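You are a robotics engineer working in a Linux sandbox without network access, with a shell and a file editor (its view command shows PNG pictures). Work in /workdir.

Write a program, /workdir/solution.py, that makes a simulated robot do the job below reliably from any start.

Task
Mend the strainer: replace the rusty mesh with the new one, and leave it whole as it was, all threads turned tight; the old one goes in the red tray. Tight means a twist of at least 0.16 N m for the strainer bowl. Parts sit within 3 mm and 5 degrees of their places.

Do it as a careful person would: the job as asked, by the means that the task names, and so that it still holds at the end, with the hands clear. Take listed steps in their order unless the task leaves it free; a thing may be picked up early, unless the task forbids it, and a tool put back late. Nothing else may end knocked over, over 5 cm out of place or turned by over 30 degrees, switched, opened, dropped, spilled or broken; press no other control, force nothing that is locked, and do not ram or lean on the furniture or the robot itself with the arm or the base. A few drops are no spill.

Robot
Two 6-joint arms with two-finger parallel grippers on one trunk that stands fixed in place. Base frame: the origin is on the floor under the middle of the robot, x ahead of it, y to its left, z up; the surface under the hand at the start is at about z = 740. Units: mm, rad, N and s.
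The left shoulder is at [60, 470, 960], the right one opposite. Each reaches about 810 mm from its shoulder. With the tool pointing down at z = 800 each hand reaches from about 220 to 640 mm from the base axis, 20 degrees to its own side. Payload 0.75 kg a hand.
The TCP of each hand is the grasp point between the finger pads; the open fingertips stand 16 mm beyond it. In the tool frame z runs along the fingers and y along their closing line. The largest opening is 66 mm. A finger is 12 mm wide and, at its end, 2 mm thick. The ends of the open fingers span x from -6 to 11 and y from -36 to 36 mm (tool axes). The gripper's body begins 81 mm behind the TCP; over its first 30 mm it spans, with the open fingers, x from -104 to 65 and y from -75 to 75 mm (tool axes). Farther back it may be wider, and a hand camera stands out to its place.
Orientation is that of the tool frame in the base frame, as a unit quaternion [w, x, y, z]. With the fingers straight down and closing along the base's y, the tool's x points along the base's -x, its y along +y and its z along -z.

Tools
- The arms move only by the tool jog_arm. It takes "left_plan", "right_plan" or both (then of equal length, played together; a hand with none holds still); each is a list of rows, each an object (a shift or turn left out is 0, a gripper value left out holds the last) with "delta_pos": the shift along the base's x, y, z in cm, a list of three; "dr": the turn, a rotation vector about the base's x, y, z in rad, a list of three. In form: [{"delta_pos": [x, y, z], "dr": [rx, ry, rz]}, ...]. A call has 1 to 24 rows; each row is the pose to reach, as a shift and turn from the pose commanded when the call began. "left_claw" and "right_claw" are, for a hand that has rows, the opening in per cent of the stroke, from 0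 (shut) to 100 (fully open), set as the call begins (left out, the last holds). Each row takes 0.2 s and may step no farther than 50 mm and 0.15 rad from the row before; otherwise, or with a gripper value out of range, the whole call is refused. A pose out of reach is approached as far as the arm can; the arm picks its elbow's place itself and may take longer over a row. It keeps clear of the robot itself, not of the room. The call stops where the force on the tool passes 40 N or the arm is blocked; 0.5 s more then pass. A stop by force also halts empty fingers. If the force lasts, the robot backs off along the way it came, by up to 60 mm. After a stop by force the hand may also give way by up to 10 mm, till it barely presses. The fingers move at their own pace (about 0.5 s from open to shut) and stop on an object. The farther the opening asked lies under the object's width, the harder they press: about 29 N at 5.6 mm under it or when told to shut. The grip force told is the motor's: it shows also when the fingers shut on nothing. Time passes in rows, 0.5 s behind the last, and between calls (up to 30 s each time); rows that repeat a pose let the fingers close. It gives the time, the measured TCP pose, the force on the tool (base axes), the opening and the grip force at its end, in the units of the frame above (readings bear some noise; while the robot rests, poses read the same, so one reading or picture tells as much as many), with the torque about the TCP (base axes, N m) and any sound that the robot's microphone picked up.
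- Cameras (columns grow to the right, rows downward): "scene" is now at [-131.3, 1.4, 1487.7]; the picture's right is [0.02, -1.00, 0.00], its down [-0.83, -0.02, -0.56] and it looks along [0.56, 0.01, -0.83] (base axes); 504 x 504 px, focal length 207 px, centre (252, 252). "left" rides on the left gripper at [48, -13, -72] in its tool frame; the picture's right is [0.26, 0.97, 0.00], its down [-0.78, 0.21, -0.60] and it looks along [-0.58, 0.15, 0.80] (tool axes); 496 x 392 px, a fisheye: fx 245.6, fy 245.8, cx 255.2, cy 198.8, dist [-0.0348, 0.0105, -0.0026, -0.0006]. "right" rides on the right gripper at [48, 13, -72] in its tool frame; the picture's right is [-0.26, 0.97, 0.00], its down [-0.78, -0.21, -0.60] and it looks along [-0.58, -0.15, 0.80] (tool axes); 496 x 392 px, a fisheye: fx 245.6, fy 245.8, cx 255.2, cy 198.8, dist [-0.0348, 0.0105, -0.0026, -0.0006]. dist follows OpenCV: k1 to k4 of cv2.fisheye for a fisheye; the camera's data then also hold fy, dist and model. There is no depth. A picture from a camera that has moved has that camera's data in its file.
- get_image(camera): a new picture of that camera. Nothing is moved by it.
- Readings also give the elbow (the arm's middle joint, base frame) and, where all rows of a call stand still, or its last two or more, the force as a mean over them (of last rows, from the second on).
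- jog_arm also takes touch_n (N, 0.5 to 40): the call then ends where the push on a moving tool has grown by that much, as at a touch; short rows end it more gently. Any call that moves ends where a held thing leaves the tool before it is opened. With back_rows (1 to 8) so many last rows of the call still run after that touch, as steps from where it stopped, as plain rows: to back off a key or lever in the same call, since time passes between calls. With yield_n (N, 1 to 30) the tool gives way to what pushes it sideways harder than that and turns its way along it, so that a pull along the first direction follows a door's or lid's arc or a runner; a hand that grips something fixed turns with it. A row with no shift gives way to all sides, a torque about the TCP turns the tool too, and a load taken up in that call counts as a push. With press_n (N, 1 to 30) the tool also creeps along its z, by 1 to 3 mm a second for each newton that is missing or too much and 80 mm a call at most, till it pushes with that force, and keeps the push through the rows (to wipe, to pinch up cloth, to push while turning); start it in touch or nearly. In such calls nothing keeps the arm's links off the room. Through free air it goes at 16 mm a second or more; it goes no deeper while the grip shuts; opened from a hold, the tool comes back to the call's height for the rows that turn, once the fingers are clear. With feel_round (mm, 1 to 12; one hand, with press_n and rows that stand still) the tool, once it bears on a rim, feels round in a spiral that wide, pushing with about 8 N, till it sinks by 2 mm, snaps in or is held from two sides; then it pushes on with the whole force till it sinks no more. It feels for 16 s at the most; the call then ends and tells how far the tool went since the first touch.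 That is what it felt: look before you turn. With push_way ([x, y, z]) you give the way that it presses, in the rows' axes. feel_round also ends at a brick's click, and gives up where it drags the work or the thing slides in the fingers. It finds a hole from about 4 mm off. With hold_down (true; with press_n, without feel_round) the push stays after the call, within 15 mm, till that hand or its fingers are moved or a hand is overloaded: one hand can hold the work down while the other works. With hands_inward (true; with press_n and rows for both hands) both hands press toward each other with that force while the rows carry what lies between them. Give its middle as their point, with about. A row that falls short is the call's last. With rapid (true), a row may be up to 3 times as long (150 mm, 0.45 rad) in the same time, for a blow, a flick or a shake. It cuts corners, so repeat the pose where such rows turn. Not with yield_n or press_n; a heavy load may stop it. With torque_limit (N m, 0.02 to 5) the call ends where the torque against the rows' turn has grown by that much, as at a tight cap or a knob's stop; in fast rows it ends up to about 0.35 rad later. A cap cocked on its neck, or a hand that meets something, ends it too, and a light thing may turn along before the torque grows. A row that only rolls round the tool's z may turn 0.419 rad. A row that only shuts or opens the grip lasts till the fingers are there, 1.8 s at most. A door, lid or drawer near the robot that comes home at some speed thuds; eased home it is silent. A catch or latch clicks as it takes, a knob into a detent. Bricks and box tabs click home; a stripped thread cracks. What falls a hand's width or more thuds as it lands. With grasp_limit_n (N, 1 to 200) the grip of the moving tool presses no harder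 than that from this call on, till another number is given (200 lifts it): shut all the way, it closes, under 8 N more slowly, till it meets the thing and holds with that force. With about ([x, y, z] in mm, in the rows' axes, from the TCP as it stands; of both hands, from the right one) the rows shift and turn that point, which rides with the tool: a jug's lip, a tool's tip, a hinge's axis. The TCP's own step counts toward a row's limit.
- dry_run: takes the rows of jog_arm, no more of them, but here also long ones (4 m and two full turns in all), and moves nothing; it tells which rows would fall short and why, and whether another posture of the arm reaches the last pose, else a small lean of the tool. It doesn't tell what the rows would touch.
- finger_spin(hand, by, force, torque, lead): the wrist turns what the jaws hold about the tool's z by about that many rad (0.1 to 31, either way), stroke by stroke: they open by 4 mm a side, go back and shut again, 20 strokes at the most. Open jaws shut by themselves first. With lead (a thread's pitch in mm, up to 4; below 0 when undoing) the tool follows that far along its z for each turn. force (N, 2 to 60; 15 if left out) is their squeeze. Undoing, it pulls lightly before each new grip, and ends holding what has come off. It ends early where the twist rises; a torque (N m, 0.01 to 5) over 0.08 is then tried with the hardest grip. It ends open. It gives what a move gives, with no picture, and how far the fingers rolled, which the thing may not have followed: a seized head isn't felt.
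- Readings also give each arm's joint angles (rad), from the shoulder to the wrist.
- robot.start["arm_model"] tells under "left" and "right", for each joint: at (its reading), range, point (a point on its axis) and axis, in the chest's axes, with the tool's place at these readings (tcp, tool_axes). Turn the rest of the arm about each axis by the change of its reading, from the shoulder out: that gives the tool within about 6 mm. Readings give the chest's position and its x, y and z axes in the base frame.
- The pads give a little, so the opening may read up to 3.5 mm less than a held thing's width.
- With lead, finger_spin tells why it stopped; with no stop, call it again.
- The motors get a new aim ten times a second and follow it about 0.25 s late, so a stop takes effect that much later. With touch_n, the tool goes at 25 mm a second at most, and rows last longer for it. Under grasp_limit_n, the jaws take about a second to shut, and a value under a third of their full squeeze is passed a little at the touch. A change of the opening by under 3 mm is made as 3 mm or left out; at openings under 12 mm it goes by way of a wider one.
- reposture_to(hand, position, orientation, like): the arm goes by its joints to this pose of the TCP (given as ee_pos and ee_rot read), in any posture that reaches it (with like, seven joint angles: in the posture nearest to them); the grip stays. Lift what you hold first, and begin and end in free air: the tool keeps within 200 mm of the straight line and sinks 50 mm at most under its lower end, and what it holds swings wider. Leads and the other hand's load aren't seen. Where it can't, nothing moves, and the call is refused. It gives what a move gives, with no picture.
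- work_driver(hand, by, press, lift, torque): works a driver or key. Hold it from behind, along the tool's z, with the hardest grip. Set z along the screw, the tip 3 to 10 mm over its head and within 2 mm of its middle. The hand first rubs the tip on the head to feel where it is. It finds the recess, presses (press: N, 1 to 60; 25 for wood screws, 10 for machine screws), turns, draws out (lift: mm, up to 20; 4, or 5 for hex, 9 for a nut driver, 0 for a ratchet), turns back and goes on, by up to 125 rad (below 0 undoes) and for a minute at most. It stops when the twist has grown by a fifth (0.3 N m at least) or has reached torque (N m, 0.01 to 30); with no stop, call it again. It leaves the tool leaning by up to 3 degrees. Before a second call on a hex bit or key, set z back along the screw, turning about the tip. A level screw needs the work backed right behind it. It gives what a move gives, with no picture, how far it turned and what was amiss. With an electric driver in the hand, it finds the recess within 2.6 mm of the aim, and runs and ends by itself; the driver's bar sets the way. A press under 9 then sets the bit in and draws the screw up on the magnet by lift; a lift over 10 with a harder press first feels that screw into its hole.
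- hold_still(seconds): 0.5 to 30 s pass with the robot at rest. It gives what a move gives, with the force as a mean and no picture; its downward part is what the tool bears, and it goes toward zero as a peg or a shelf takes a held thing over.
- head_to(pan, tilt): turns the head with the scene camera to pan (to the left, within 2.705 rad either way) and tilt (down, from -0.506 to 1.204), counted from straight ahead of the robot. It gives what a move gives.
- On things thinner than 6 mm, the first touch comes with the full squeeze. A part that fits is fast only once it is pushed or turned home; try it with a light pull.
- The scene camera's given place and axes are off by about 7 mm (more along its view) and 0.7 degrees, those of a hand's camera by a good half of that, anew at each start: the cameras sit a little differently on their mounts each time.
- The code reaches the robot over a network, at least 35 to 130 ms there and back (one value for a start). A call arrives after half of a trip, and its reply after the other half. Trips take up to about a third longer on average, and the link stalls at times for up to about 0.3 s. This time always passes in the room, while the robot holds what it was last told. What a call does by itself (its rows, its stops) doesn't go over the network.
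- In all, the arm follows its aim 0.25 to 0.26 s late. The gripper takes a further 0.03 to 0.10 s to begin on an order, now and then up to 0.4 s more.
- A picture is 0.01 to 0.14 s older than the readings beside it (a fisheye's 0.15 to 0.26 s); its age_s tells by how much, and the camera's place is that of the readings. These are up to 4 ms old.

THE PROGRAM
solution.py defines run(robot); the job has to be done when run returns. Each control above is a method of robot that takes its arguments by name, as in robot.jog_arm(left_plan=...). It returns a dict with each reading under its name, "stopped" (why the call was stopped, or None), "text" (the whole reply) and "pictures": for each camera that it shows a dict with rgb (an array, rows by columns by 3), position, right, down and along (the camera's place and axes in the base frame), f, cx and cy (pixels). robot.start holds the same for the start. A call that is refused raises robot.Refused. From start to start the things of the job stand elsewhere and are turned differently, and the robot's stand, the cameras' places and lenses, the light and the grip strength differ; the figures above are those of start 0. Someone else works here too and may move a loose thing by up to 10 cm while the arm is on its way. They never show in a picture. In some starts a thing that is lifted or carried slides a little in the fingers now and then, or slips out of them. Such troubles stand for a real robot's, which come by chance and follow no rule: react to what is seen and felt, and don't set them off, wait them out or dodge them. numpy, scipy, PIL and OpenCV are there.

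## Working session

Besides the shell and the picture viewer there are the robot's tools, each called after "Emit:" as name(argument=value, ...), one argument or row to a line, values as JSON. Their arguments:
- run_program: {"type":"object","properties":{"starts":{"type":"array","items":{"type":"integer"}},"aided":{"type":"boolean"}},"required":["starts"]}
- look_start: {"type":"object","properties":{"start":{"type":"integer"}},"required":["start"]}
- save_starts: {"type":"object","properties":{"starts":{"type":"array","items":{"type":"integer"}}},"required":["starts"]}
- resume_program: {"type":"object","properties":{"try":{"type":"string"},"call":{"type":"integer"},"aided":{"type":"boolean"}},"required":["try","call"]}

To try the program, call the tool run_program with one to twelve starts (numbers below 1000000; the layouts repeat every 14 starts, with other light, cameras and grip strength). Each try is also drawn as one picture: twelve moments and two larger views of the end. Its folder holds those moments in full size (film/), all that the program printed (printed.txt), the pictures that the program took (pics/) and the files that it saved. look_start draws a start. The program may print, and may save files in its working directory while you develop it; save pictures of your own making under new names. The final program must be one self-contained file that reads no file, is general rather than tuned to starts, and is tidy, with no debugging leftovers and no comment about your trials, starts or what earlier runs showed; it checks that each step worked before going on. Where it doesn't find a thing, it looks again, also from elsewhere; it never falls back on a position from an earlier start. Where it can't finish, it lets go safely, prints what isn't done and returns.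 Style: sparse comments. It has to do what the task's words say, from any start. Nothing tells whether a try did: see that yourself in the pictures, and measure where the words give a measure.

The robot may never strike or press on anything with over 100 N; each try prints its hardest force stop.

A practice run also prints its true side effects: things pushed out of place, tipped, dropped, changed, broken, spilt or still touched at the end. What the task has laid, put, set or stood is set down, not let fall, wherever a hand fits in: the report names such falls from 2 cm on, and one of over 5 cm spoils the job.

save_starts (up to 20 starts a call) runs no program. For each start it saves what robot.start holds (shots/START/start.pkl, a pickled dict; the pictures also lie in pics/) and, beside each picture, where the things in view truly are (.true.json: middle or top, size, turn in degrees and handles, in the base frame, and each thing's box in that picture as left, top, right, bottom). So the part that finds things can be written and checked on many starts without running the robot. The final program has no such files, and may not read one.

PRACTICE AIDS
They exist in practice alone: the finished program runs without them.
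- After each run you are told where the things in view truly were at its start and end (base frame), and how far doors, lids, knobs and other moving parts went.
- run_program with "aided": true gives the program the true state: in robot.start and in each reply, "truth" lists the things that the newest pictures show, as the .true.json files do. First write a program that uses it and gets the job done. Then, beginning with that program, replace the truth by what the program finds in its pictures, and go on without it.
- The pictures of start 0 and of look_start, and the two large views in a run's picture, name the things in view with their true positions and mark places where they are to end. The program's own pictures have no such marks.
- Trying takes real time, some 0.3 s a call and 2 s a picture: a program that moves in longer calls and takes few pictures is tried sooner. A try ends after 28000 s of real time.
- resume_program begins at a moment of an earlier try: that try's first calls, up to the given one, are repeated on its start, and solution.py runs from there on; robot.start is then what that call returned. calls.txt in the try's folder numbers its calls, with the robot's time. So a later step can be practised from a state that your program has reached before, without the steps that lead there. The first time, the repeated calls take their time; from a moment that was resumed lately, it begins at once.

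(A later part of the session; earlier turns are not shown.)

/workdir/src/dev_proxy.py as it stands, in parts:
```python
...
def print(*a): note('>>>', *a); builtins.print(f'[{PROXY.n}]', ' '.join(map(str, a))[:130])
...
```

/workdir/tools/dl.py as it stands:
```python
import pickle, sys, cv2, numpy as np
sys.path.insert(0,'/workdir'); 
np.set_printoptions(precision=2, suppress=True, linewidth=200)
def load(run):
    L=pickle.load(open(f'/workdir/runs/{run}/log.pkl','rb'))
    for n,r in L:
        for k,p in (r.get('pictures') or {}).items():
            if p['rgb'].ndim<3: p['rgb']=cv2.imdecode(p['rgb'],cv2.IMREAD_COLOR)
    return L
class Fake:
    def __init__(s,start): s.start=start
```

View /tmp/v.png

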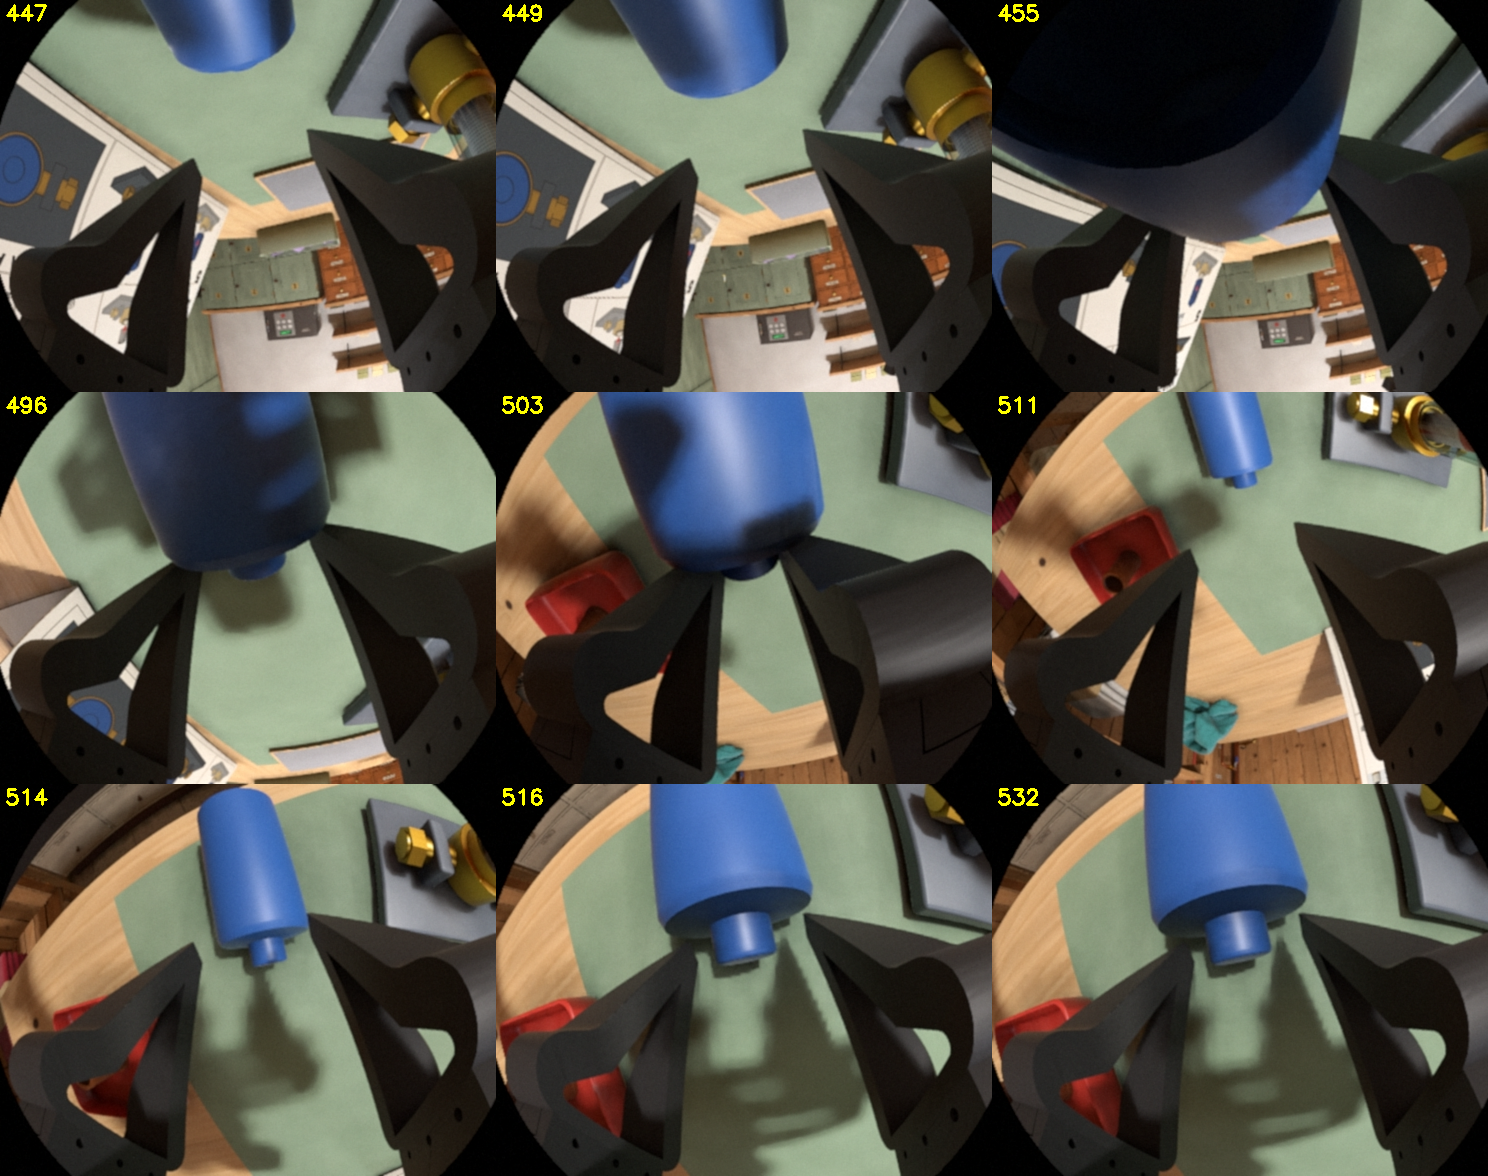

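```bash
cd /workdir && cat src/20_vision.py
```

```text
# ---------------------------------------------------------------- shapes and edge fitting

class Shape:
    """Edges and solids of a thing about its z axis.

    rims: (r, z); walls: (r, z0, z1), opaque drums; glass: clear drums;
    rings: closed polygons; boxes: (low corner, high corner), which only hide edges.
    """

    def __init__(self, rims=(), walls=(), glass=(), rings=(), boxes=()):
        self.rims, self.walls, self.glass = list(rims), list(walls), list(glass)
        self.rings, self.boxes = list(rings), list(boxes)
        self.fixed = [self.circle(r, z) for r, z in self.rims]
        self.fixed += [self.line(a, b) for ring in self.rings for a, b in zip(ring, np.roll(ring, 1, axis=0))]

    @staticmethod
    def circle(r, z):
        n = max(12, int(math.pi * r))
        a = np.arange(n) * 2 * math.pi / n
        return (np.c_[r * np.cos(a), r * np.sin(a), np.full(n, z)],
                np.c_[-np.sin(a), np.cos(a), np.zeros(n)] * 2 * math.pi * r / n)

    @staticmethod
    def line(a, b):
        a, b = np.array(a, float), np.array(b, float)
        n = max(2, int(np.linalg.norm(b - a) / 3))
        return a + np.outer((np.arange(n) + 0.5) / n, b - a), np.tile((b - a) / n, (n, 1))

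    def carrying(self, other, height=0.0):
        up = height * Z
        return Shape(self.rims + [(r, z + height) for r, z in other.rims],
                     self.walls + [(r, a + height, b + height) for r, a, b in other.walls],
                     self.glass + [(r, a + height, b + height) for r, a, b in other.glass],
                     self.rings + [ring + up for ring in other.rings],
                     self.boxes + [(lo + up, hi + up) for lo, hi in other.boxes])

    def edges(self, eye):
        """Edge points that show from eye, and the step along the edge at each."""
        lines = list(self.fixed)
        for r, z0, z1 in self.walls + self.glass:
            if flat(eye) > r * 1.05:
                for side in (-1, 1):
                    foot = r * heading(bearing(eye) + side * math.acos(r / flat(eye)))
                    lines.append(self.line(foot + z0 * Z, foot + z1 * Z))
        points, steps = (np.concatenate(part) for part in zip(*lines))
        seen = ~self.hides(eye, points, -0.3)
        return points[seen], steps[seen]

    def hides(self, eye, points, margin):
        d = points - eye
        d = np.where(np.abs(d) < 1e-9, 1e-9, d)
        hidden = np.zeros(len(points), bool)
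        a, b = (d[:, :2] ** 2).sum(1), d[:, :2] @ eye[:2]
        for r, z0, z1 in self.walls:
            disc = b * b - a * (eye[:2] @ eye[:2] - (r + margin) ** 2)
            root = np.sqrt(np.maximum(disc, 0))
            u, v = (z0 - margin - eye[2]) / d[:, 2], (z1 + margin - eye[2]) / d[:, 2]
            enter = np.maximum(np.maximum((-b - root) / a, np.minimum(u, v)), 0)
            leave = np.minimum(np.minimum((-b + root) / a, np.maximum(u, v)), 1)
            hidden |= (disc > 0) & (leave > enter)
        for lo, hi in self.boxes:
            u, v = (lo - margin - eye) / d, (hi + margin - eye) / d
            enter = np.maximum(np.minimum(u, v).max(1), 0)
            hidden |= np.minimum(np.maximum(u, v).min(1), 1) > enter
        return hidden


class View:
    """A picture with its camera's pose."""

    BINS = 12

    def __init__(self, picture, T=None):
        self.lens = picture
        self.rgb = cv2.GaussianBlur(np.asarray(picture["rgb"], np.float32), (0, 0), 0.7)
        self.size = np.array(self.rgb.shape[1::-1])
        self.T = self.given(picture) if T is None else T
        self.open = np.ones(self.rgb.shape[:2], np.uint8)
        if "dist" in picture:
            v, u = np.indices(self.open.shape)
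            self.open[np.hypot(u - picture["cx"], v - picture["cy"]) > 1.02 * picture["f"]] = 0
        self.open[:3] = self.open[-3:] = self.open[:, :3] = self.open[:, -3:] = 0
        self._response, self._tints = None, {}

    @staticmethod
    def given(picture):
        u, _, v = np.linalg.svd(np.array([picture[k] for k in ("right", "down", "along")]).T)
        return pose(picture["position"], u @ v)

    def within(self, frame):
        view = copy.copy(self)
        view.T = inverse(frame) @ self.T
        return view

    def of(self, thing):
        """The view in which to look for a thing: for a mesh, with its holes filled in."""
        if thing.shape is not TUBE:
            return self
        view = copy.copy(self)
        view.rgb, view._response = cv2.morphologyEx(self.rgb, cv2.MORPH_CLOSE, np.ones((5, 5))), None
        return view

    @property
    def eye(self):
        return self.T[:3, 3]

    def stretch(self, angle):
        k, a2 = self.lens["dist"], angle * angle
        return 1 + a2 * (k[0] + a2 * (k[1] + a2 * (k[2] + a2 * k[3])))

    def project(self, points):
        q = (points - self.eye) @ self.T[:3, :3]
        if "dist" in self.lens:
            r = np.hypot(q[..., 0], q[..., 1]) + 1e-9
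            angle = np.minimum(np.arctan2(r, q[..., 2]), 1.6)
            scale = angle * self.stretch(angle) / r
        else:
            scale = 1 / np.maximum(q[..., 2], 1e-3)
        lens = self.lens
        return (q[..., :2] * scale[..., None] * [lens["f"], lens.get("fy", lens["f"])]
                + [lens["cx"], lens["cy"]])

    def ray(self, uv):
        lens = self.lens
        xy = (np.asarray(uv, float) - [lens["cx"], lens["cy"]]) / [lens["f"], lens.get("fy", lens["f"])]
        r = np.linalg.norm(xy, axis=-1, keepdims=True) + 1e-9
        angle = np.arctan(r)
        if "dist" in lens:
            for _ in range(8):
                angle = r / self.stretch(angle)
        return np.concatenate([np.sin(angle) * xy / r, np.cos(angle)], -1) @ self.T[:3, :3].T

    def on_level(self, uv, z):
        d = self.ray(uv)
        return self.eye + d * (z - self.eye[2]) / np.minimum(d[..., 2:], -1e-3)

    def pixel(self, uv):
        q = np.clip(np.rint(uv), 0, self.size - 1).astype(int)
        return q[..., 1], q[..., 0]

    def shows(self, uv):
        return self.open[self.pixel(uv)] > 0

    def colour(self, uv):
        uv = np.asarray(uv, np.float32)
        return cv2.remap(self.rgb, uv[..., 0], uv[..., 1], cv2.INTER_LINEAR,
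                         borderMode=cv2.BORDER_REPLICATE)

    def unblocked(self, points, blockers, margin):
        """Whether the lines of sight to points pass the blockers, given as (shape, pose)."""
        seen = np.ones(len(points), bool)
        for shape, T in blockers:
            back = inverse(T)
            seen &= ~shape.hides(apply(back, self.eye), apply(back, points), margin)
        return seen

    def outline(self, shape, T, blockers=()):
        """Model points of the visible edges, their pixels, normals and weights."""
        points, steps = shape.edges(apply(inverse(T), self.eye))
        world = apply(T, points)
        uv = self.project(world)
        along = (self.project(apply(T, points + 0.05 * steps)) - uv) / 0.05
        seen = self.shows(uv) & self.unblocked(world, blockers, 1.0)
        weight = np.minimum(np.linalg.norm(along, axis=1) / 4, 1.5)
        return points[seen], uv[seen], (unit(along)[:, ::-1] * [-1, 1])[seen], weight[seen]

    def crossings(self, uv, normal, span, keep=4):
        """The clearest edges across each normal: their offsets and strengths (0 to 1)."""
        s = np.arange(-span - 1.5, span + 1.6, 0.5)
        across = uv[:, None] + s[None, :, None] * normal[:, None]
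        tangent = (normal[:, ::-1] * [-1, 1])[:, None]
        profile = sum(self.colour(across + k * tangent) for k in (-1.5, 0, 1.5)) / 3
        slope = np.linalg.norm(profile[:, 2:] - profile[:, :-2], axis=2)
        a, b, c = slope[:, :-2], slope[:, 1:-1], slope[:, 2:]
        floor = 2.5 + 0.03 * profile[:, 2:-2].mean(2)
        strength = np.where((b > a) & (b >= c), b ** 3 / (b ** 3 + floor ** 3), 0)
        offset = s[2:-2] + np.clip(0.25 * (a - c) / np.minimum(a - 2 * b + c, -1e-6), -0.5, 0.5)
        best = np.argsort(-strength, axis=1)[:, :keep]
        return np.take_along_axis(offset, best, 1), np.take_along_axis(strength, best, 1)

    def response(self):
        """For each edge direction, a smooth map of how well the picture shows such an edge."""
        if self._response is None:
            gx, gy = (cv2.Sobel(self.rgb, cv2.CV_32F, dx, 1 - dx) / 8 for dx in (1, 0))
            xx, xy, yy = (cv2.GaussianBlur((a * b).sum(2), (0, 0), 0.8)
                          for a, b in ((gx, gx), (gx, gy), (gy, gy)))
            energy = xx + yy
            norm = energy + 0.5 * cv2.GaussianBlur(energy, (0, 0), 3) + (2.5 + 0.03 * self.rgb.mean(2)) ** 2
            maps = []
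            for k in range(self.BINS):
                c, s = math.cos(k * 2 * math.pi / self.BINS), math.sin(k * 2 * math.pi / self.BINS)
                match = np.maximum(((xx - yy) * c + 2 * xy * s) / (energy + 1e-6), 0)
                maps.append(cv2.GaussianBlur(match ** 2 * energy / norm * self.open, (0, 0), 1.0))
            self._response = np.array(maps)
        return self._response

    def slide(self, uv, normal, weight, shifts):
        """Edge support for an outline at each of several pixel shifts."""
        bins = np.rint(np.arctan2(normal[:, 1], normal[:, 0]) * self.BINS / math.pi).astype(int)
        rows, cols = self.pixel(uv[None] + shifts[:, None])
        return self.response()[bins % self.BINS, rows, cols] @ weight / (weight.sum() + 5)

    def tint(self, thing):
        if thing.tint not in self._tints:
            mask = (thing.tint(self.rgb) * self.open).astype(np.float32)
            self._tints[thing.tint] = cv2.GaussianBlur(mask, (0, 0), 0.6)
        return self._tints[thing.tint]

    def tinted(self, tint, marks, shifts):
        """How well the better half of the marks fall on the tint, at each pixel shift."""
        values = tint[self.pixel(self.project(marks)[None] + shifts[:, None])]
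        return np.sort(values, 1)[:, len(marks) // 2:].mean(1)


class Fit:
    """score: the share of the outline that lies on edges; weakest: that share in the worst direction."""

    def __init__(self, T=np.eye(4), score=0.0, weakest=0.0):
        self.T, self.score, self.weakest = T, score, weakest

    @property
    def p(self):
        return self.T[:3, 3]


SCORE = operator.attrgetter("score")


def refine(view, shape, T, spread, prior=None, blockers=(), blur=3.0):
    """Draw a shape's pose onto the picture's edges.

    spread: how far the pose may stray from the prior, as three turns about the
    shape's own axes and three shifts along the world's.
    """
    prior = T if prior is None else prior
    stiff = 1 / np.asarray(spread, float) ** 2
    for sigma in [s for s in (5.0, 3.0, 2.0, 1.3, 0.9, 0.7) if s <= blur]:
        points, uv, normal, weight = view.outline(shape, T, blockers)
        if len(points) < 8:
            return Fit(T)
        offset, strength = view.crossings(uv, normal, math.ceil(3 * sigma))
        world = apply(T, points)
        moves = [np.cross(T[:3, k], world - T[:3, 3]) for k in range(3)] + list(np.eye(3))
        J = np.stack([((view.project(world + 1e-3 * m) - uv) * normal).sum(1) / 1e-3 for m in moves], 1)
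        strayed = np.r_[turn_of(prior[:3, :3].T @ T[:3, :3]), T[:3, 3] - prior[:3, 3]]
        step = np.zeros(6)
        for _ in range(4):
            like = strength * np.exp(-0.5 * ((offset - (J @ step)[:, None]) / sigma) ** 2)
            share = like / (like.sum(1, keepdims=True) + 0.25) * weight[:, None] / (1 + sigma) ** 2
            step = np.linalg.solve(J.T @ (J * share.sum(1)[:, None]) + np.diag(stiff),
                                   J.T @ (share * offset).sum(1) - stiff * strayed)
        T = pose(T[:3, 3] + step[3:], T[:3, :3] @ turn(step[:3]))
    support = weight * (strength * np.exp(-0.5 * (offset - (J @ step)[:, None]) ** 2)).max(1)
    shares = np.linalg.solve((normal.T * weight) @ normal + 2.5 * np.eye(2), (normal.T * support) @ normal)
    return Fit(T, support.sum() / (weight.sum() + 5), np.linalg.eigvals(shares).real.min())


def pixel_grid(radius, step):
    a = np.arange(-(radius // step), radius // step + 1) * step
    grid = np.stack(np.meshgrid(a, a), -1).reshape(-1, 2)
    return grid[np.hypot(*grid.T) <= radius]


def sweep(view, thing, guesses, radius, blockers=(), tint=None, keep=4):
    """The likeliest poses within radius (mm, level) of the guesses, by sliding their outlines."""
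    found = []
    for T in guesses:
        _, uv, normal, weight = view.outline(thing.shape, T, blockers)
        if len(uv) < 8:
            continue
        marks = apply(T, thing.marks)
        anchor = marks.mean(0)
        scale = view.lens["f"] / np.linalg.norm(anchor - view.eye)
        shifts = pixel_grid(radius * scale + 2, 2 if radius * scale > 12 else 1)
        thin = slice(None, None, 1 + len(uv) // 160)
        support = view.slide(uv[thin], normal[thin], weight[thin], shifts)
        if tint is not None:
            support = support * view.tinted(tint, marks, shifts)
        for _ in range(3 if len(guesses) < 20 else 1):
            k = support.argmax()
            moved = view.on_level(view.project(anchor) + shifts[k], anchor[2]) - anchor
            found.append((support[k], shifted(T, moved)))
            support = np.where(np.hypot(*(shifts - shifts[k]).T) < 5, -1, support)
    found.sort(key=lambda f: -f[0])
    best = []
    for _, T in found:
        if len(best) < keep and all(np.linalg.norm(T[:3, 3] - B[:3, 3]) > 3
                                    or np.abs(T[:3, :3] - B[:3, :3]).max() > 0.12 for B in best):
            best.append(T)
    return best


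def polish(view, thing, guesses, spread, blockers=()):
    fits = [refine(view, thing.shape, T, spread, blockers=blockers, blur=5) for T in guesses]
    if not fits:
        return Fit()
    best = max(fits, key=SCORE)
    return refine(view, thing.shape, best.T, spread, blockers=blockers, blur=2)


def track(view, thing, T, radius=8.0, blockers=(), lean=0.05):
    """A thing's pose, where it is known to within about radius."""
    guesses = [shifted(T @ pose(R=turn(yaw * Z)), dz * Z)
               for yaw in thing.turns for dz in ((-10, 0, 10) if radius > 25 else (0,))]
    guesses = sweep(view, thing, guesses, radius, blockers, keep=3 + len(thing.turns))
    return polish(view, thing, guesses, [lean, lean, thing.spin, 10, 10, 8], blockers)


def revisit(view, thing, T, radii, blockers=(), lean=0.02):
    """The pose of a thing last seen at T; it counts as moved only where the picture shows that clearly."""
    spread = [lean, lean, min(thing.spin, 0.05), 2, 2, 2.5]
    fit = max((refine(view, thing.shape, T, spread, blockers=blockers, blur=blur) for blur in (2, 5)),
              key=SCORE)
    for radius in radii:
        moved = track(view, thing, T, radius, blockers, lean)
        if moved.weakest > fit.weakest + 0.06 and moved.score > fit.score:
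            fit = moved
        if fit.score > 0.6:
            break
    return fit


def search(view, thing, allowed, blockers=()):
    """A thing's pose at any allowed place on the table, in any way that it can rest."""
    tint = view.tint(thing)
    pixels = np.argwhere(tint > 0.5)[:, ::-1]
    guesses = []
    for rest in thing.rests:
        anchor = apply(rest, thing.marks.mean(0))
        cells = np.unique(np.rint(view.on_level(pixels, anchor[2])[:, :2] / 40), axis=0) * 40
        cells = cells[np.any([allowed(cells + corner[:2]) for corner in rectangle(12, 12, 0)], 0)]
        guesses += [shifted(rest, np.r_[cell - anchor[:2], 0]) for cell in cells]

    def judged(fit, trust=1.0):
        middle = apply(fit.T, [thing.height / 2 * Z])
        possible = allowed(middle[:, :2]) & view.unblocked(middle, blockers, 3.0)
        return Fit(fit.T, trust * fit.weakest * likeness(view, thing, fit.T) * possible[0])

    fits = [judged(polish(view, thing, [T], [0.04, 0.04, thing.spin, 10, 10, 6] if abs(T[2, 2]) > 0.9 else
                          [0.2, 0.02, thing.spin, 10, 10, 6], blockers))
            for T in sweep(view, thing, guesses, 30, blockers, tint, keep=10 + len(guesses) // 22)]
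    fallen = max((fit for fit in fits if abs(fit.T[2, 2]) < 0.2), key=SCORE, default=Fit())
    if thing.height > 60 and 0.35 < fallen.score < 0.7:
        fits += [judged(track(view, thing, T, 8, blockers, lean=0.15), 0.95) for T in propped(thing, fallen.T)]
    return max(fits, key=SCORE, default=Fit())


def propped(thing, T):
    """Poses like the lying pose T, either way round and with either end raised, as on the edge of a board."""
    middle = pose(thing.height / 2 * Z)
    return [shifted(T @ middle @ pose(R=turn(flip * X) @ turn(pitch * Y)) @ inverse(middle), 5 * Z)
            for flip in (0, math.pi) for pitch in (-0.2, 0.2)]


def contrast(view, hull):
    """The step in colour across the faintest stretch of a closed outline."""
    loop = np.r_[hull, hull[:1]]
    along = np.r_[0, np.cumsum(np.linalg.norm(np.diff(loop, axis=0), axis=1))]
    border = np.stack([np.interp(np.arange(40) * along[-1] / 40, along, side) for side in loop.T], 1)
    pairs = border + np.multiply.outer([-3.5, 3.5], unit(border - border.mean(0)))
    inner, outer = np.log(view.colour(pairs) + 15)
    step = np.where(view.shows(pairs).all(0), np.minimum(np.abs(outer - inner).max(1), 0.3), 0.2)
    return np.mean([np.roll(step, k) for k in range(6)], 0).min()


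def likeness(view, thing, T):
    """From 0 to 1: the thing is well in view at T, has its tint, and stands out from what is round it."""
    uv = view.project(apply(T, thing.shape.edges(apply(inverse(T), view.eye))[0]))
    hull = cv2.convexHull(uv.astype(np.float32))[:, 0]
    around = hull + 5 * unit(hull - hull.mean(0))
    inside = view.tinted(view.tint(thing), apply(T, thing.marks), np.zeros((1, 2)))[0]
    if thing.tint is not anything:
        distinct = 1.15 - view.tint(thing)[view.pixel(around)].mean()
    else:
        distinct = (0.85 if T[2, 2] > 0.9 else 0.55) + 2.7 * contrast(view, hull)
    return min(1, 0.3 + inside) * min(1, distinct) * min(1, 0.25 + view.shows(uv).mean())


def blue(rgb):
    r, g, b = cv2.split(rgb)
    return (b > 1.7 * r + 5) & (b > 1.2 * g)


def red(rgb):
    r, g, b = cv2.split(rgb)
    return (r > 1.55 * g + 8) & (g < 1.3 * b + 8)


def red_speck(rgb):
    _, labels, stats, _ = cv2.connectedComponentsWithStats(red(rgb).astype(np.uint8))
    return stats[labels, cv2.CC_STAT_AREA] < 1800


def anything(rgb):
    return np.ones(rgb.shape[:2], bool)


class Ground:
    """A map of where the table is bare: the smooth, warm or green areas round things that stand on it.

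    room: each cell's distance from what is not bare; depth: from what stands at the back.
    """

    CELL, SIZE = 5.0, (136, 280)
    CORNER = np.array([170.0, -700.0, TABLE])

    def __init__(self, view, drums):
        self.points = self.CORNER + self.CELL * np.indices((*self.SIZE, 1))[..., 0].transpose(1, 2, 0)
        shade = np.log(view.colour(view.project(self.points)) + 15)
        slope = np.hypot(*(cv2.Sobel(shade, cv2.CV_32F, dx, 1 - dx) / 8 for dx in (1, 0))).max(2)
        gap = np.min([np.linalg.norm(self.points - place, axis=2) - radius for place, radius in drums], 0)
        near = (gap > 10) & (gap < 110)
        blueness = shade[..., 2] - shade[..., :2].max(2)
        light = shade.max(2)
        plain = ((slope < 0.07) & (blueness < np.percentile(blueness[near], 65) + 0.09)
                 & (light > np.percentile(light[near], 65) - 0.7) & (gap > -20))
        plain = cv2.morphologyEx(plain.astype(np.uint8), cv2.MORPH_OPEN, np.ones((3, 3)))
        count, labels = cv2.connectedComponents(plain, connectivity=4)
        wanted = np.bincount(labels[near & (plain > 0)], minlength=count) > 150
        bare = cv2.morphologyEx(wanted[labels].astype(np.uint8), cv2.MORPH_CLOSE, np.ones((7, 7)))
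        before = cv2.morphologyEx(np.maximum.accumulate(bare[::-1])[::-1].copy(), cv2.MORPH_CLOSE, np.ones((1, 41)))
        self.room = self.CELL * cv2.distanceTransform(np.pad(bare, 1), cv2.DIST_L2, 5)[1:-1, 1:-1]
        self.depth = self.CELL * cv2.distanceTransform(before, cv2.DIST_L2, 5)
        self.front, self.side = self.points[bare > 0, :2].min(0, initial=400)

    def open_at(self, places, overhang=0.0):
        """Whether places lie on the table, a hand's half width from whatever stands to its right."""
        return (places[:, 0] > self.front - overhang) & (places[:, 1] > self.side + 60)


# ---------------------------------------------------------------- the fingers in the picture

def finger_corners(width, side):
    """Tool-frame corners of a finger's outline: root, the tip's two ends, the back."""
    corners = np.array([[-23.35, 5.68, -45], [-2.06, 0, 16], [8.17, 0.14, 16], [13.02, 12.57, -10]])
    return (corners + [0, width / 2, 0]) * [1, side, 1]


def mask_fingers(view, tool, width):
    for side in (-1, 1):
        root, low, high, back = finger_corners(width, side)
        chain = [low + 1.6 * (root - low), low, high, high + 2.6 * (back - high),
                 np.array([10, side * (width / 2 + 70), -70]), low + 1.6 * (root - low)]
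        border = np.concatenate([np.linspace(a, b, 8) for a, b in zip(chain, chain[1:])])
        polygon = [np.rint(view.project(apply(tool, border))).astype(np.int32)]
        cv2.fillPoly(view.open, polygon, 0)
        cv2.polylines(view.open, polygon, True, 0, 4)


def find_mount(pictures, nominal, width):
    """The camera's true pose in the tool frame, from the outline of the fingers."""
    points, steps = [], []
    for side in (-1, 1):
        root, low, high, back = finger_corners(width, side)
        for a, b, start, end, n in ((high, low, 0.2, 0.8, 8), (low, root, 0.04, 1, 24), (back, high, 0, 0.95, 16)):
            points.append(a + np.outer(np.linspace(start, end, n), b - a))
            steps.append(np.tile(side * unit(b - a), (n, 1)))
    points, steps = np.concatenate(points), np.concatenate(steps)
    view = View(pictures[0], nominal)
    view.rgb = np.mean([View(p).rgb.max(2) for p in pictures], 0)

    def outline():
        uv = view.project(points)
        return uv, unit(view.project(points + 0.1 * steps) - uv)[:, ::-1] * [-1, 1]

    normal = outline()[1]
    a = np.arange(-12, 12.1, 1.5)
    grid = np.stack(np.meshgrid(a, a, a), -1).reshape(-1, 3)
    uv = view.project(points[None] - grid[:, None])
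    contrast = np.log((view.colour(uv + 3 * normal) + 10) / (view.colour(uv - 3 * normal) + 10))
    view.T = shifted(nominal, grid[np.clip(contrast, -0.6, 0.6).mean(1).argmax()])
    stiff = 0.5 / np.array([0.005] * 3 + [4.0] * 3) ** 2
    for span in (8, 6, 4, 3, 2, 2):
        uv, normal = outline()
        s = np.arange(-span - 0.5, span + 0.6, 0.5)
        profile = view.colour(uv[:, None] + s[None, :, None] * normal[:, None])
        rise = np.maximum(profile[:, 2:] - profile[:, :-2], 0)
        peak = (rise / (profile[:, :-2] + 10)).argmax(1)
        rise = rise ** 3 * (np.abs(np.arange(rise.shape[1]) - peak[:, None]) <= 4) + 1e-9
        offset = rise @ s[1:-1] / rise.sum(1)
        moves = [np.cross(points - view.eye, axis) for axis in np.eye(3)] + list(-np.eye(3))
        J = np.stack([((view.project(points + 1e-3 * m) - uv) * normal).sum(1) / 1e-3 for m in moves], 1)
        w = (rise.max(1) > 500) / (1 + (offset / (0.3 * span)) ** 2)
        strayed = np.r_[turn_of(view.T[:3, :3] @ nominal[:3, :3].T), view.eye - nominal[:3, 3]]
        step = np.linalg.solve(J.T @ (J * w[:, None]) + np.diag(stiff), J.T @ (w * offset) - stiff * strayed)
        view.T = pose(view.eye + step[3:], turn(step[:3]) @ view.T[:3, :3])
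    return view.T
```

```bash
cd /workdir && cat tools/v2.py | head -30; cat src/dev_proxy.py; OMP_NUM_THREADS=1 python3 - <<'E'
import sys; sys.path.insert(0,'/workdir/tools')
from dl import *; from lib import mont,label,dots
from v2 import view_of
import solution as S
L=load('061_start401')
print(L[516][1]['_arm'].keys())
E
```

```text
import sys,time; sys.path.insert(0,'/workdir/tools')
from dl import *; from lib import mont,label,dots
import solution as S
def view_of(r):
    cam=list(r['pictures'])[0]; p=r['pictures'][cam]; a=r['_arm']
    v=S.View(p,a['tool']@a['mount']); S.mask_fingers(v,a['tool'],a['width']); return v,p,a
if __name__=='__main__':
    L=load(sys.argv[1]); ims=[]
    for i in map(int,sys.argv[2:]):
        v,p,a=view_of(L[i][1]); th=S.mesh('m'); post=a['tool'][:3,3]
        t=time.time()
        for ex in (0,1):
            f=S.search(v,th,lambda q:(q[:,0]>200)&(np.hypot(*(q-post[:2]).T)<280)&(np.hypot(*(q-[382,210]).T)>ex*90))
            print(i,ex,f.p,f.axis,'%.2f'%f.score,'%.1fs'%(time.time()-t))
            im=p['rgb'].copy(); dots(im,v.outline(th.shape,f.T)[1],(255,0,0),1); ims.append(label(im,i))
    mont(ims,4)


# ======== dev only ========
import pickle, time, traceback
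np.set_printoptions(precision=1, suppress=True, linewidth=200)
RESUME = None
Fit.axis = property(lambda s: s.T[:3, 2])
class Proxy:
    def __init__(s, robot):
        s._r = robot; s.start = robot.start; s.Refused = robot.Refused; s.truth = {}; s.base = 0; s.clock = 0
        s.log = [('start', s.pack(s.start))]; s._note(s.start)
    def pack(s, r):
        r = dict(r); r['pictures'] = {k: {**p, 'rgb': cv2.imencode('.png', np.asarray(p['rgb']))[1]} for k, p in (r.get('pictures') or {}).items()}
        return r
    def _note(s, r):
        for t in r.get('truth') or []: s.truth[t['name']] = t
        s.clock = r.get('clock', s.clock)
    def __getattr__(s, name):
        f = getattr(s._r, name)
        def g(**kw):
            snap = JOB and copy.deepcopy(snapshot(JOB, True))
            r = f(**kw); s._note(r); p = s.pack(r); p['_snap'] = snap; p['_call'] = (name, kw); s.log.append((name, p))
            if name == 'get_image' and JOB and kw['camera'] != 'scene':
                a = getattr(JOB, kw['camera'])
                p['_arm'] = dict(tool=a.tool, mount=a.mount, width=a.width, grasp=a.grasp, held=a.held and a.held.name, H=JOB.H, stack=[x.name for x in JOB.stack], parts={x.name: x.T for x in JOB.parts}, side=kw['camera'])
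            extra = {k: v for k, v in r.items() if v and k != 'pictures' and any(w in k for w in ('sound', 'stopped', 'heard'))} if name != 'get_image' else {}
            if extra: note('!!', {k: v for k, v in extra.items() if k in ('stopped', 'heard')})
            return r
        return g
    @property
    def n(s): return s.base + len(s.log) - 1
    def save(s): pickle.dump(s.log, open('log.pkl', 'wb'))
def fmt(x):
    if isinstance(x, (float, np.floating)): return '%.3g' % x if abs(x) < 100 else '%.1f' % x
    if isinstance(x, (tuple, list)): return '(' + ' '.join(map(fmt, x)) + ')'
    return str(x)
JOB = PROXY = None
import builtins
def note(*a):
    with open('notes.txt', 'a') as f: builtins.print(f'[{PROXY.n} {PROXY.clock:.0f}s]', *map(fmt, a), file=f)
def print(*a): note('>>>', *a); builtins.print(f'[{PROXY.n}]', ' '.join(map(str, a))[:130])
def tr(*names): note('TRUE', *[(n, t['centre'], t['yaw'], t['tilt']) for n, t in PROXY.truth.items() if any(k in n for k in names) and 'centre' in t])
def snapshot(job, light=False):
    nm = lambda v: ('@', v.name) if isinstance(v, Thing) else [nm(x) for x in v] if isinstance(v, list) else v
    things = {t.name: {k: getattr(t, k) for k in ('T', 'lost', 'level', 'stuck', 'failures') if hasattr(t, k)} for t in job.parts + [job.tray]}
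    arms = {a.side: {k: nm(v) for k, v in vars(a).items() if k != 'link'} for a in (job.left, job.right)}
    own = {k: nm(v) for k, v in vars(job).items() if not isinstance(v, (Thing, Arm, Link, Ground)) and k not in ('parts', 'arms')}
    if light: return dict(things=things, arms=arms, own=own)
    return dict(things=things, arms=arms, own=own, ground=job.ground and vars(job.ground), readings={k: v for k, v in job.link.readings.items() if k not in ('pictures', 'truth')}, start=FIRST)
def restore(job, S):
    by = {t.name: t for t in job.parts + [job.tray]}
    un = lambda v: by[v[1]] if isinstance(v, tuple) and len(v) == 2 and isinstance(v[0], str) and v[0] == '@' else [un(x) for x in v] if isinstance(v, list) else v
    for n, d in S['things'].items(): vars(by[n]).update(d)
    for n, d in S['arms'].items(): vars(getattr(job, n)).update({k: un(v) for k, v in d.items()})
    vars(job).update({k: un(v) for k, v in S['own'].items()}); job.link.readings.update(S['readings'])
    if S['ground']: job.ground = Ground.__new__(Ground); vars(job.ground).update(S['ground'])
def mark(tag):
    pickle.dump(snapshot(JOB), open(f'ck_{PROXY.n}.pkl', 'wb')); note('=====', tag)
def run(robot):
    global JOB, PROXY, FIRST
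    PROXY = Proxy(robot); S = None
    FIRST = {**robot.start, 'pictures': {k: {**p, 'rgb': None} for k, p in robot.start.get('pictures', {}).items()}}
    if RESUME:
        import glob
        d = f'/workdir/runs/{RESUME[0]}'; cks = sorted(int(f.split('_')[-1][:-4]) for f in glob.glob(d + '/ck_*.pkl')); ck = max(c for c in cks if c <= RESUME[1])
        S = pickle.load(open(f'{d}/ck_{ck}.pkl', 'rb')); PROXY.start = FIRST = S['start']; PROXY.base = RESUME[1]
        if ck != RESUME[1]:
            L = pickle.load(open(d + '/log.pkl', 'rb')); k = RESUME[1] - cks[0]
            for n, r in L[1:k + 1]: S['readings'].update({a: b for a, b in r.items() if a not in ('pictures', 'truth') and a[0] != '_'})
            S.update(L[k + 1][1].get('_snap') or {}); del L
    JOB = Job(PROXY)
    if S: restore(JOB, S)
    try: body(JOB)
    finally: PROXY.save()
def body(job):
    steps = job.steps()
    for k in range(getattr(job, 'done', 0), len(steps)):
        job.done = k; mark(steps[k][0])
        if not job.attempt(*steps[k]): job.give_up(); print('NOT DONE', steps[k][0]); return
        tr('head')
    job.done = len(steps); mark('end')
dict_keys(['tool', 'mount', 'width', 'grasp', 'held', 'H', 'stack', 'parts', 'side'])
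```

```bash
cd /workdir && cat src/40_arm.py
```

```text
# ---------------------------------------------------------------- the arms

TIP = np.array([3.0, 0, 16])
HAND = np.array([[x, y, z] for x in np.linspace(-104, 65, 8) for y in np.linspace(-75, 75, 7) for z in (-81, -111)]
                + [[70, y, -60] for y in (-30, 0, 30)] + [[x, y, -170] for x in (-45, 45) for y in (-45, 0, 45)])
FINGERS = np.array([[x, side * y, z] for side in (-1, 1) for x, y, z in ((3, 30, 16), (12, 42, -10), (-23, 45, -45))])
SHUT = np.array([[x, side * y, z] for side in (-1, 1) for x, y, z in ((12, 13, -10), (-23, 20, -45))])


class Link:
    """The robot, with its newest readings and the sounds heard since they were last cleared."""

    def __init__(self, robot):
        self.robot, self.readings, self.sounds = robot, dict(robot.start), ""

    def call(self, name, **arguments):
        try:
            reply = getattr(self.robot, name)(**arguments)
        except self.robot.Refused as refusal:
            raise Trouble(f"{name} was refused: {refusal}") from None
        self.readings.update(reply)
        self.sounds += str(reply.get("heard") or "")
        return reply

    def picture(self, camera):
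        return self.call("get_image", camera=camera)["pictures"][camera]


class Arm:
    """One arm, moved in joint terms so that the play in its joints can be led."""

    JOINTS = [0, 1, 3, 4, 5, 6]
    PLAY = np.array([2.4, 11.3, 6.8, 2.6, 2.8, 1.7]) * 1e-3
    STIFFNESS = np.array([230, 230, 230, 150, 150, 9]) * 1e3
    SCATTER = np.array([2, 2, 2, 0.007, 0.007, 0.007])
    SAG = 4.4e-5
    STROKE = 66.0

    def __init__(self, link, side):
        self.link, self.side = link, side
        start = link.readings
        model = start["arm_model"][side]
        chest = np.array(start["chest position"], float)
        self.home = np.array(model["at"])[self.JOINTS]
        self.limits = np.array(model["range"])[self.JOINTS]
        self.pivots = np.array(model["point"])[self.JOINTS] + chest
        self.axes = unit(np.array(model["axis"], float)[self.JOINTS])
        u, _, v = np.linalg.svd(np.array(model["tool_axes"]).T)
        self.home_tool = pose(np.array(model["tcp"]) + chest, u @ v)
        along = self.home_tool[:3, 2]
        self.axes[5], self.pivots[5] = np.sign(self.axes[5] @ along) * along, self.home_tool[:3, 3]
        self.shoulder = self.pivots[1]
        self.hand_length = np.linalg.norm(self.home_tool[:3, 3] - self.pivots[4])
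        self.upper = np.linalg.norm(self.pivots[2] - self.pivots[1])
        self.fore = np.linalg.norm(self.pivots[4] - self.pivots[2])
        self.bias, self.offset, self.trim = np.zeros(6), np.zeros(3), np.zeros(6)
        self.aim = self.hung(self.q)
        self.held = self.grasp = self.span = None
        self.berth = 0.0
        self.mount = inverse(self.reading()) @ View.given(start["pictures"][side])

    def forward(self, q):
        T, axes, pivots = np.eye(4), [], []
        for axis, pivot, R in zip(self.axes, self.pivots, turn(self.axes * (q - self.home)[:, None])):
            axes.append(T[:3, :3] @ axis)
            pivots.append(apply(T, pivot))
            T = T @ pose(pivot - R @ pivot, R)
        T = T @ self.home_tool
        return T, np.r_[np.cross(axes, T[:3, 3] - np.array(pivots)).T, np.array(axes).T]

    def solve(self, goal, q):
        """Joint angles near q for a tool pose, or None."""
        scale = np.array([1, 1, 1, 200, 200, 200.0])
        for _ in range(30):
            T, J = self.forward(q)
            miss = np.r_[goal[:3, 3] - T[:3, 3], turn_of(goal[:3, :3] @ T[:3, :3].T)] * scale
            if np.abs(miss).max() < 0.02:
                return q
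            J = J * scale[:, None]
            step = np.linalg.solve(J.T @ J + 4 * np.eye(6), J.T @ miss)
            q = q + step / max(1, np.abs(step).max() / 0.4)
        return None

    def reading(self):
        w, x, y, z = self.link.readings[self.side + "_ee_rot"]
        return pose(self.link.readings[self.side + "_ee_pos"], Rotation.from_quat([x, y, z, w]).as_matrix())

    @property
    def q(self):
        coarse = np.array(self.link.readings[self.side + "_joint angles"])[self.JOINTS]
        fine = self.solve(self.reading(), coarse)
        return coarse if fine is None else fine

    def tool_at(self, q):
        return shifted(self.forward(q + self.bias)[0], self.offset)

    @property
    def tool(self):
        return self.tool_at(self.q)

    @property
    def width(self):
        return self.link.readings[self.side + "_grip_width"]

    def outward(self, p):
        return bearing(p - self.shoulder)

    def wrist(self, T):
        """The wrist's place from the shoulder."""
        return T[:3, 3] - self.hand_length * T[:3, 2] - self.offset - self.shoulder

    def slack(self, T):
        """How much farther the wrist could be from the shoulder."""
        bend = self.limits[2, 0] + self.bias[2]
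        reach = math.hypot(self.upper + self.fore * math.cos(bend), self.fore * math.sin(bend))
        return reach - np.linalg.norm(self.wrist(T))

    def comfort(self, T):
        """1 where the arm is not stretched, straight at the wrist or at its own stand; below 0 where it cannot work."""
        wrist = self.wrist(T)
        far = np.linalg.norm(wrist)
        opening = math.acos(np.clip((far ** 2 + self.fore ** 2 - self.upper ** 2) / (2 * far * self.fore), -1, 1))
        pitch = math.atan2(wrist[2], flat(wrist)) - opening
        bend = np.linalg.norm(between(math.cos(pitch) * heading(bearing(wrist)) + math.sin(pitch) * Z, T[:3, 2]))
        body = apply(T, HAND) - self.offset
        ahead = (body[:, 0] - np.interp(body[:, 2], [825, 865], [168 + self.berth, 140])).min()
        return min(1.0, (self.slack(T) - 8) / 20, (far - 170) / 40, ahead / 20,
                   (bend - 0.15) / 0.25, (1.95 - bend) / 0.2)

    def in_reach(self, T):
        """T, drawn toward the shoulder if it is too far."""
        while self.slack(T) < 10 and flat(self.wrist(T)) > 100:
            T = shifted(T, -3 * heading(bearing(self.wrist(T))))
        return T

    def calibrate(self, sightings):
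        """Fit the joints' errors to sightings (joint readings, pose in the camera) of one upright thing."""
        spread = np.array([0.015, 0.02, 0.025, 0.045, 0.03, 0.03, 6, 6, 12, 1e3, 1e3])
        weights = np.array([1, 1, 1, 100, 100])
        x = np.zeros(11)
        for _ in range(4):
            rows, misses = [np.diag(1 / spread)], [-x / spread]
            for q, seen in sightings:
                T, J = self.forward(q + x[:6])
                thing = T @ self.mount @ seen
                point, axis = apply(thing, 100 * Z), thing[:3, 2]
                row = np.zeros((5, 11))
                row[:3, :6] = J[:3] + np.cross(J[3:].T, point - T[:3, 3]).T
                row[3:, :6] = np.cross(J[3:].T, axis).T[:2]
                row[:3, 6:9], row[:2, 9:] = np.eye(3), -np.eye(2)
                rows.append(row * weights[:, None])
                misses.append(np.r_[np.r_[x[9:], TABLE + 100] - point - x[6:9], -axis[:2]] * weights)
            x += np.linalg.lstsq(np.concatenate(rows), np.concatenate(misses), rcond=None)[0]
        self.bias, self.offset = x[:6], x[6:9]
        return np.abs(misses[1:]).max()

    def route(self, goals, step=30.0):
        """Joint readings along straight lines through the goals; None if out of reach or the wrist would flip."""
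        q = self.q + self.bias
        T, path = self.forward(q)[0], []
        for goal in goals:
            goal = shifted(goal, -self.offset)
            shift, twist = goal[:3, 3] - T[:3, 3], turn_of(goal[:3, :3] @ T[:3, :3].T)
            n = max(1, math.ceil(np.linalg.norm(shift) / step), math.ceil(np.linalg.norm(twist) / 0.1))
            for k in range(1, n + 1):
                q = self.solve(pose(T[:3, 3] + shift * k / n, turn(twist * k / n) @ T[:3, :3]), q)
                if q is None or q[4] < 0.1 or np.any(np.clip(q - self.bias, *self.limits.T) != q - self.bias):
                    return None
                path.append(q - self.bias)
            T = goal
        return path

    def hung(self, q):
        """The aim at which the joints hang at q, amid their play."""
        J = self.forward(q)[1]
        return q + np.linalg.solve(J, self.trim) + np.array([0, self.SAG * J[2, 1], 0, 0, 0, 0])

    def drop_aim(self):
        """Note that the robot now aims at where the arm is."""
        self.trim = np.clip(self.trim, -self.SCATTER, self.SCATTER)
        self.aim = self.hung(self.q)

    def send(self, aims, **options):
        """Command a series of joint aims."""
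        rows = [self.forward(self.aim)[0]]
        for T in (self.forward(aim)[0] for aim in aims):
            last = rows[-1]
            shift, twist = T[:3, 3] - last[:3, 3], turn_of(T[:3, :3] @ last[:3, :3].T)
            rolls = np.linalg.norm(shift) < 1e-3 and np.linalg.norm(np.cross(twist, T[:3, 2])) < 1e-4
            n = max(1, math.ceil(np.linalg.norm(shift) / 48),
                    math.ceil(np.linalg.norm(twist) / (0.41 if rolls else 0.14)))
            rows += [pose(last[:3, 3] + shift * k / n, turn(twist * k / n) @ last[:3, :3]) for k in range(1, n + 1)]
        for first in range(0, len(rows) - 1, 24):
            base = rows[first]
            plan = [{"delta_pos": ((T[:3, 3] - base[:3, 3]) / 10).tolist(),
                     "dr": turn_of(T[:3, :3] @ base[:3, :3].T).tolist()} for T in rows[first + 1:first + 25]]
            reply = self.link.call("jog_arm", **{self.side + "_plan": plan}, **options)
            if reply["stopped"]:
                self.drop_aim()
                raise Stopped(f"the {self.side} arm was stopped: {reply['stopped']}")
            if "out of reach" in reply["text"]:
                self.drop_aim()
                if np.linalg.norm((self.forward(self.aim)[0] - rows[-1])[:3, 3]) < 20:
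                    return
                if "robot's body" in reply["text"]:
                    self.shy_away()
                raise Stopped(f"the {self.side} arm fell short")
        self.aim = aims[-1]

    def shy_away(self):
        """Step away from the robot's own stand, and keep farther from it from now on."""
        self.link.call("jog_arm", **{self.side + "_plan": [{"delta_pos": [1.0, 0, 1.5]}] * 3})
        self.drop_aim()
        self.berth += 8

    def follow(self, path, free=True):
        """Run through joint readings, each joint led by its play in the way it has to go.

        After a move in free air, the shift and turn by which the tool is off go into the trim.
        """
        q = self.q
        moving = np.abs(np.array(path) - q).max(0) > 7e-4
        path = [np.where(moving, goal, q) for goal in path]
        last = path[-1] - (path[-2] if len(path) > 1 else q)
        if np.abs(last).max() > 0.02:
            path[-1:] = [path[-1] - 0.35 * last, path[-1] - 0.08 * last, path[-1]]
        lead, aims = self.aim - self.hung(q), []
        for goal in path:
            way = np.clip((goal - q) / 3e-4, -1, 1)
            new = np.clip(lead + np.abs(way) * (np.sign(way) * self.PLAY - lead), -self.PLAY, self.PLAY)
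            if not aims and np.abs(new - lead).max() > 0.006:
                aims.append(self.hung(q) + new)
            q, lead = goal, new
            aims.append(self.hung(q) + lead)
        self.send(aims + aims[-1:] * 2)
        if free:
            miss = self.forward(q)[1] @ (q - self.q)
            wanted = self.trim + miss - 0.5 * np.clip(miss, -self.SCATTER, self.SCATTER)
            self.trim = np.clip(wanted, -7 * self.SCATTER, 7 * self.SCATTER)

    def move(self, *goals, step=12.0, free=True):
        path = self.route(goals, step)
        if path is None:
            raise Trouble(f"the {self.side} arm cannot reach {np.round(goals[-1][:3, 3])}")
        self.follow(path, free)

    def miss(self, goal, point=(0, 0, 0)):
        return apply(goal, point) - apply(self.tool, point)

    def relax(self):
        """Aim at where the joints are, so that they push neither way."""
        self.send([self.hung(self.q)])

    def push(self, force):
        """Bear on what the hand touches with this force, and no more to the sides than need be."""
        q = self.q
        torque = self.forward(q)[1][:3].T @ force
        aim = self.hung(q) + torque / self.STIFFNESS + self.PLAY * np.clip(torque / 300, -1, 1)
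        self.send([aim] * 3)

    def roll(self, by, pace=0.4, **options):
        """Turn the hand about its own axis; gives the twist that then works against it."""
        n = max(1, math.ceil(abs(by) / pace))
        self.send([self.aim + np.eye(6)[5] * by * k / n for k in range(1, n + 1)], **options)
        return math.copysign(1, by) * self.link.readings[self.side + "_moment"][2]

    def grip(self, width, squeeze=200):
        claw = float(np.clip(100 * width / self.STROKE, 0, 100))
        self.link.call("jog_arm", **{self.side + "_plan": [{}, {}], self.side + "_claw": claw}, grasp_limit_n=squeeze)

    def close_on(self, span):
        """Shut the fingers; True if they meet something that wide."""
        self.relax()
        self.grip(0)
        self.span = span
        note("gripped", self.width)
        return self.holds

    @property
    def holds(self):
        return abs(self.width - self.span) < 4

    def count_as_slid(self):
        """Note that the held part now hangs in the fingers by its top."""
        sunk = self.held.height - 13 - apply(inverse(self.grasp), TIP)[2]
        self.span, self.grasp = self.width, self.grasp @ pose(-max(sunk, 0) * Z)

    def view(self, picture, q):
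        view = View(picture, self.tool_at(q) @ self.mount)
        mask_fingers(view, self.tool_at(q), self.width)
        return view

    def look(self):
        return self.view(self.link.picture(self.side), self.q)
```

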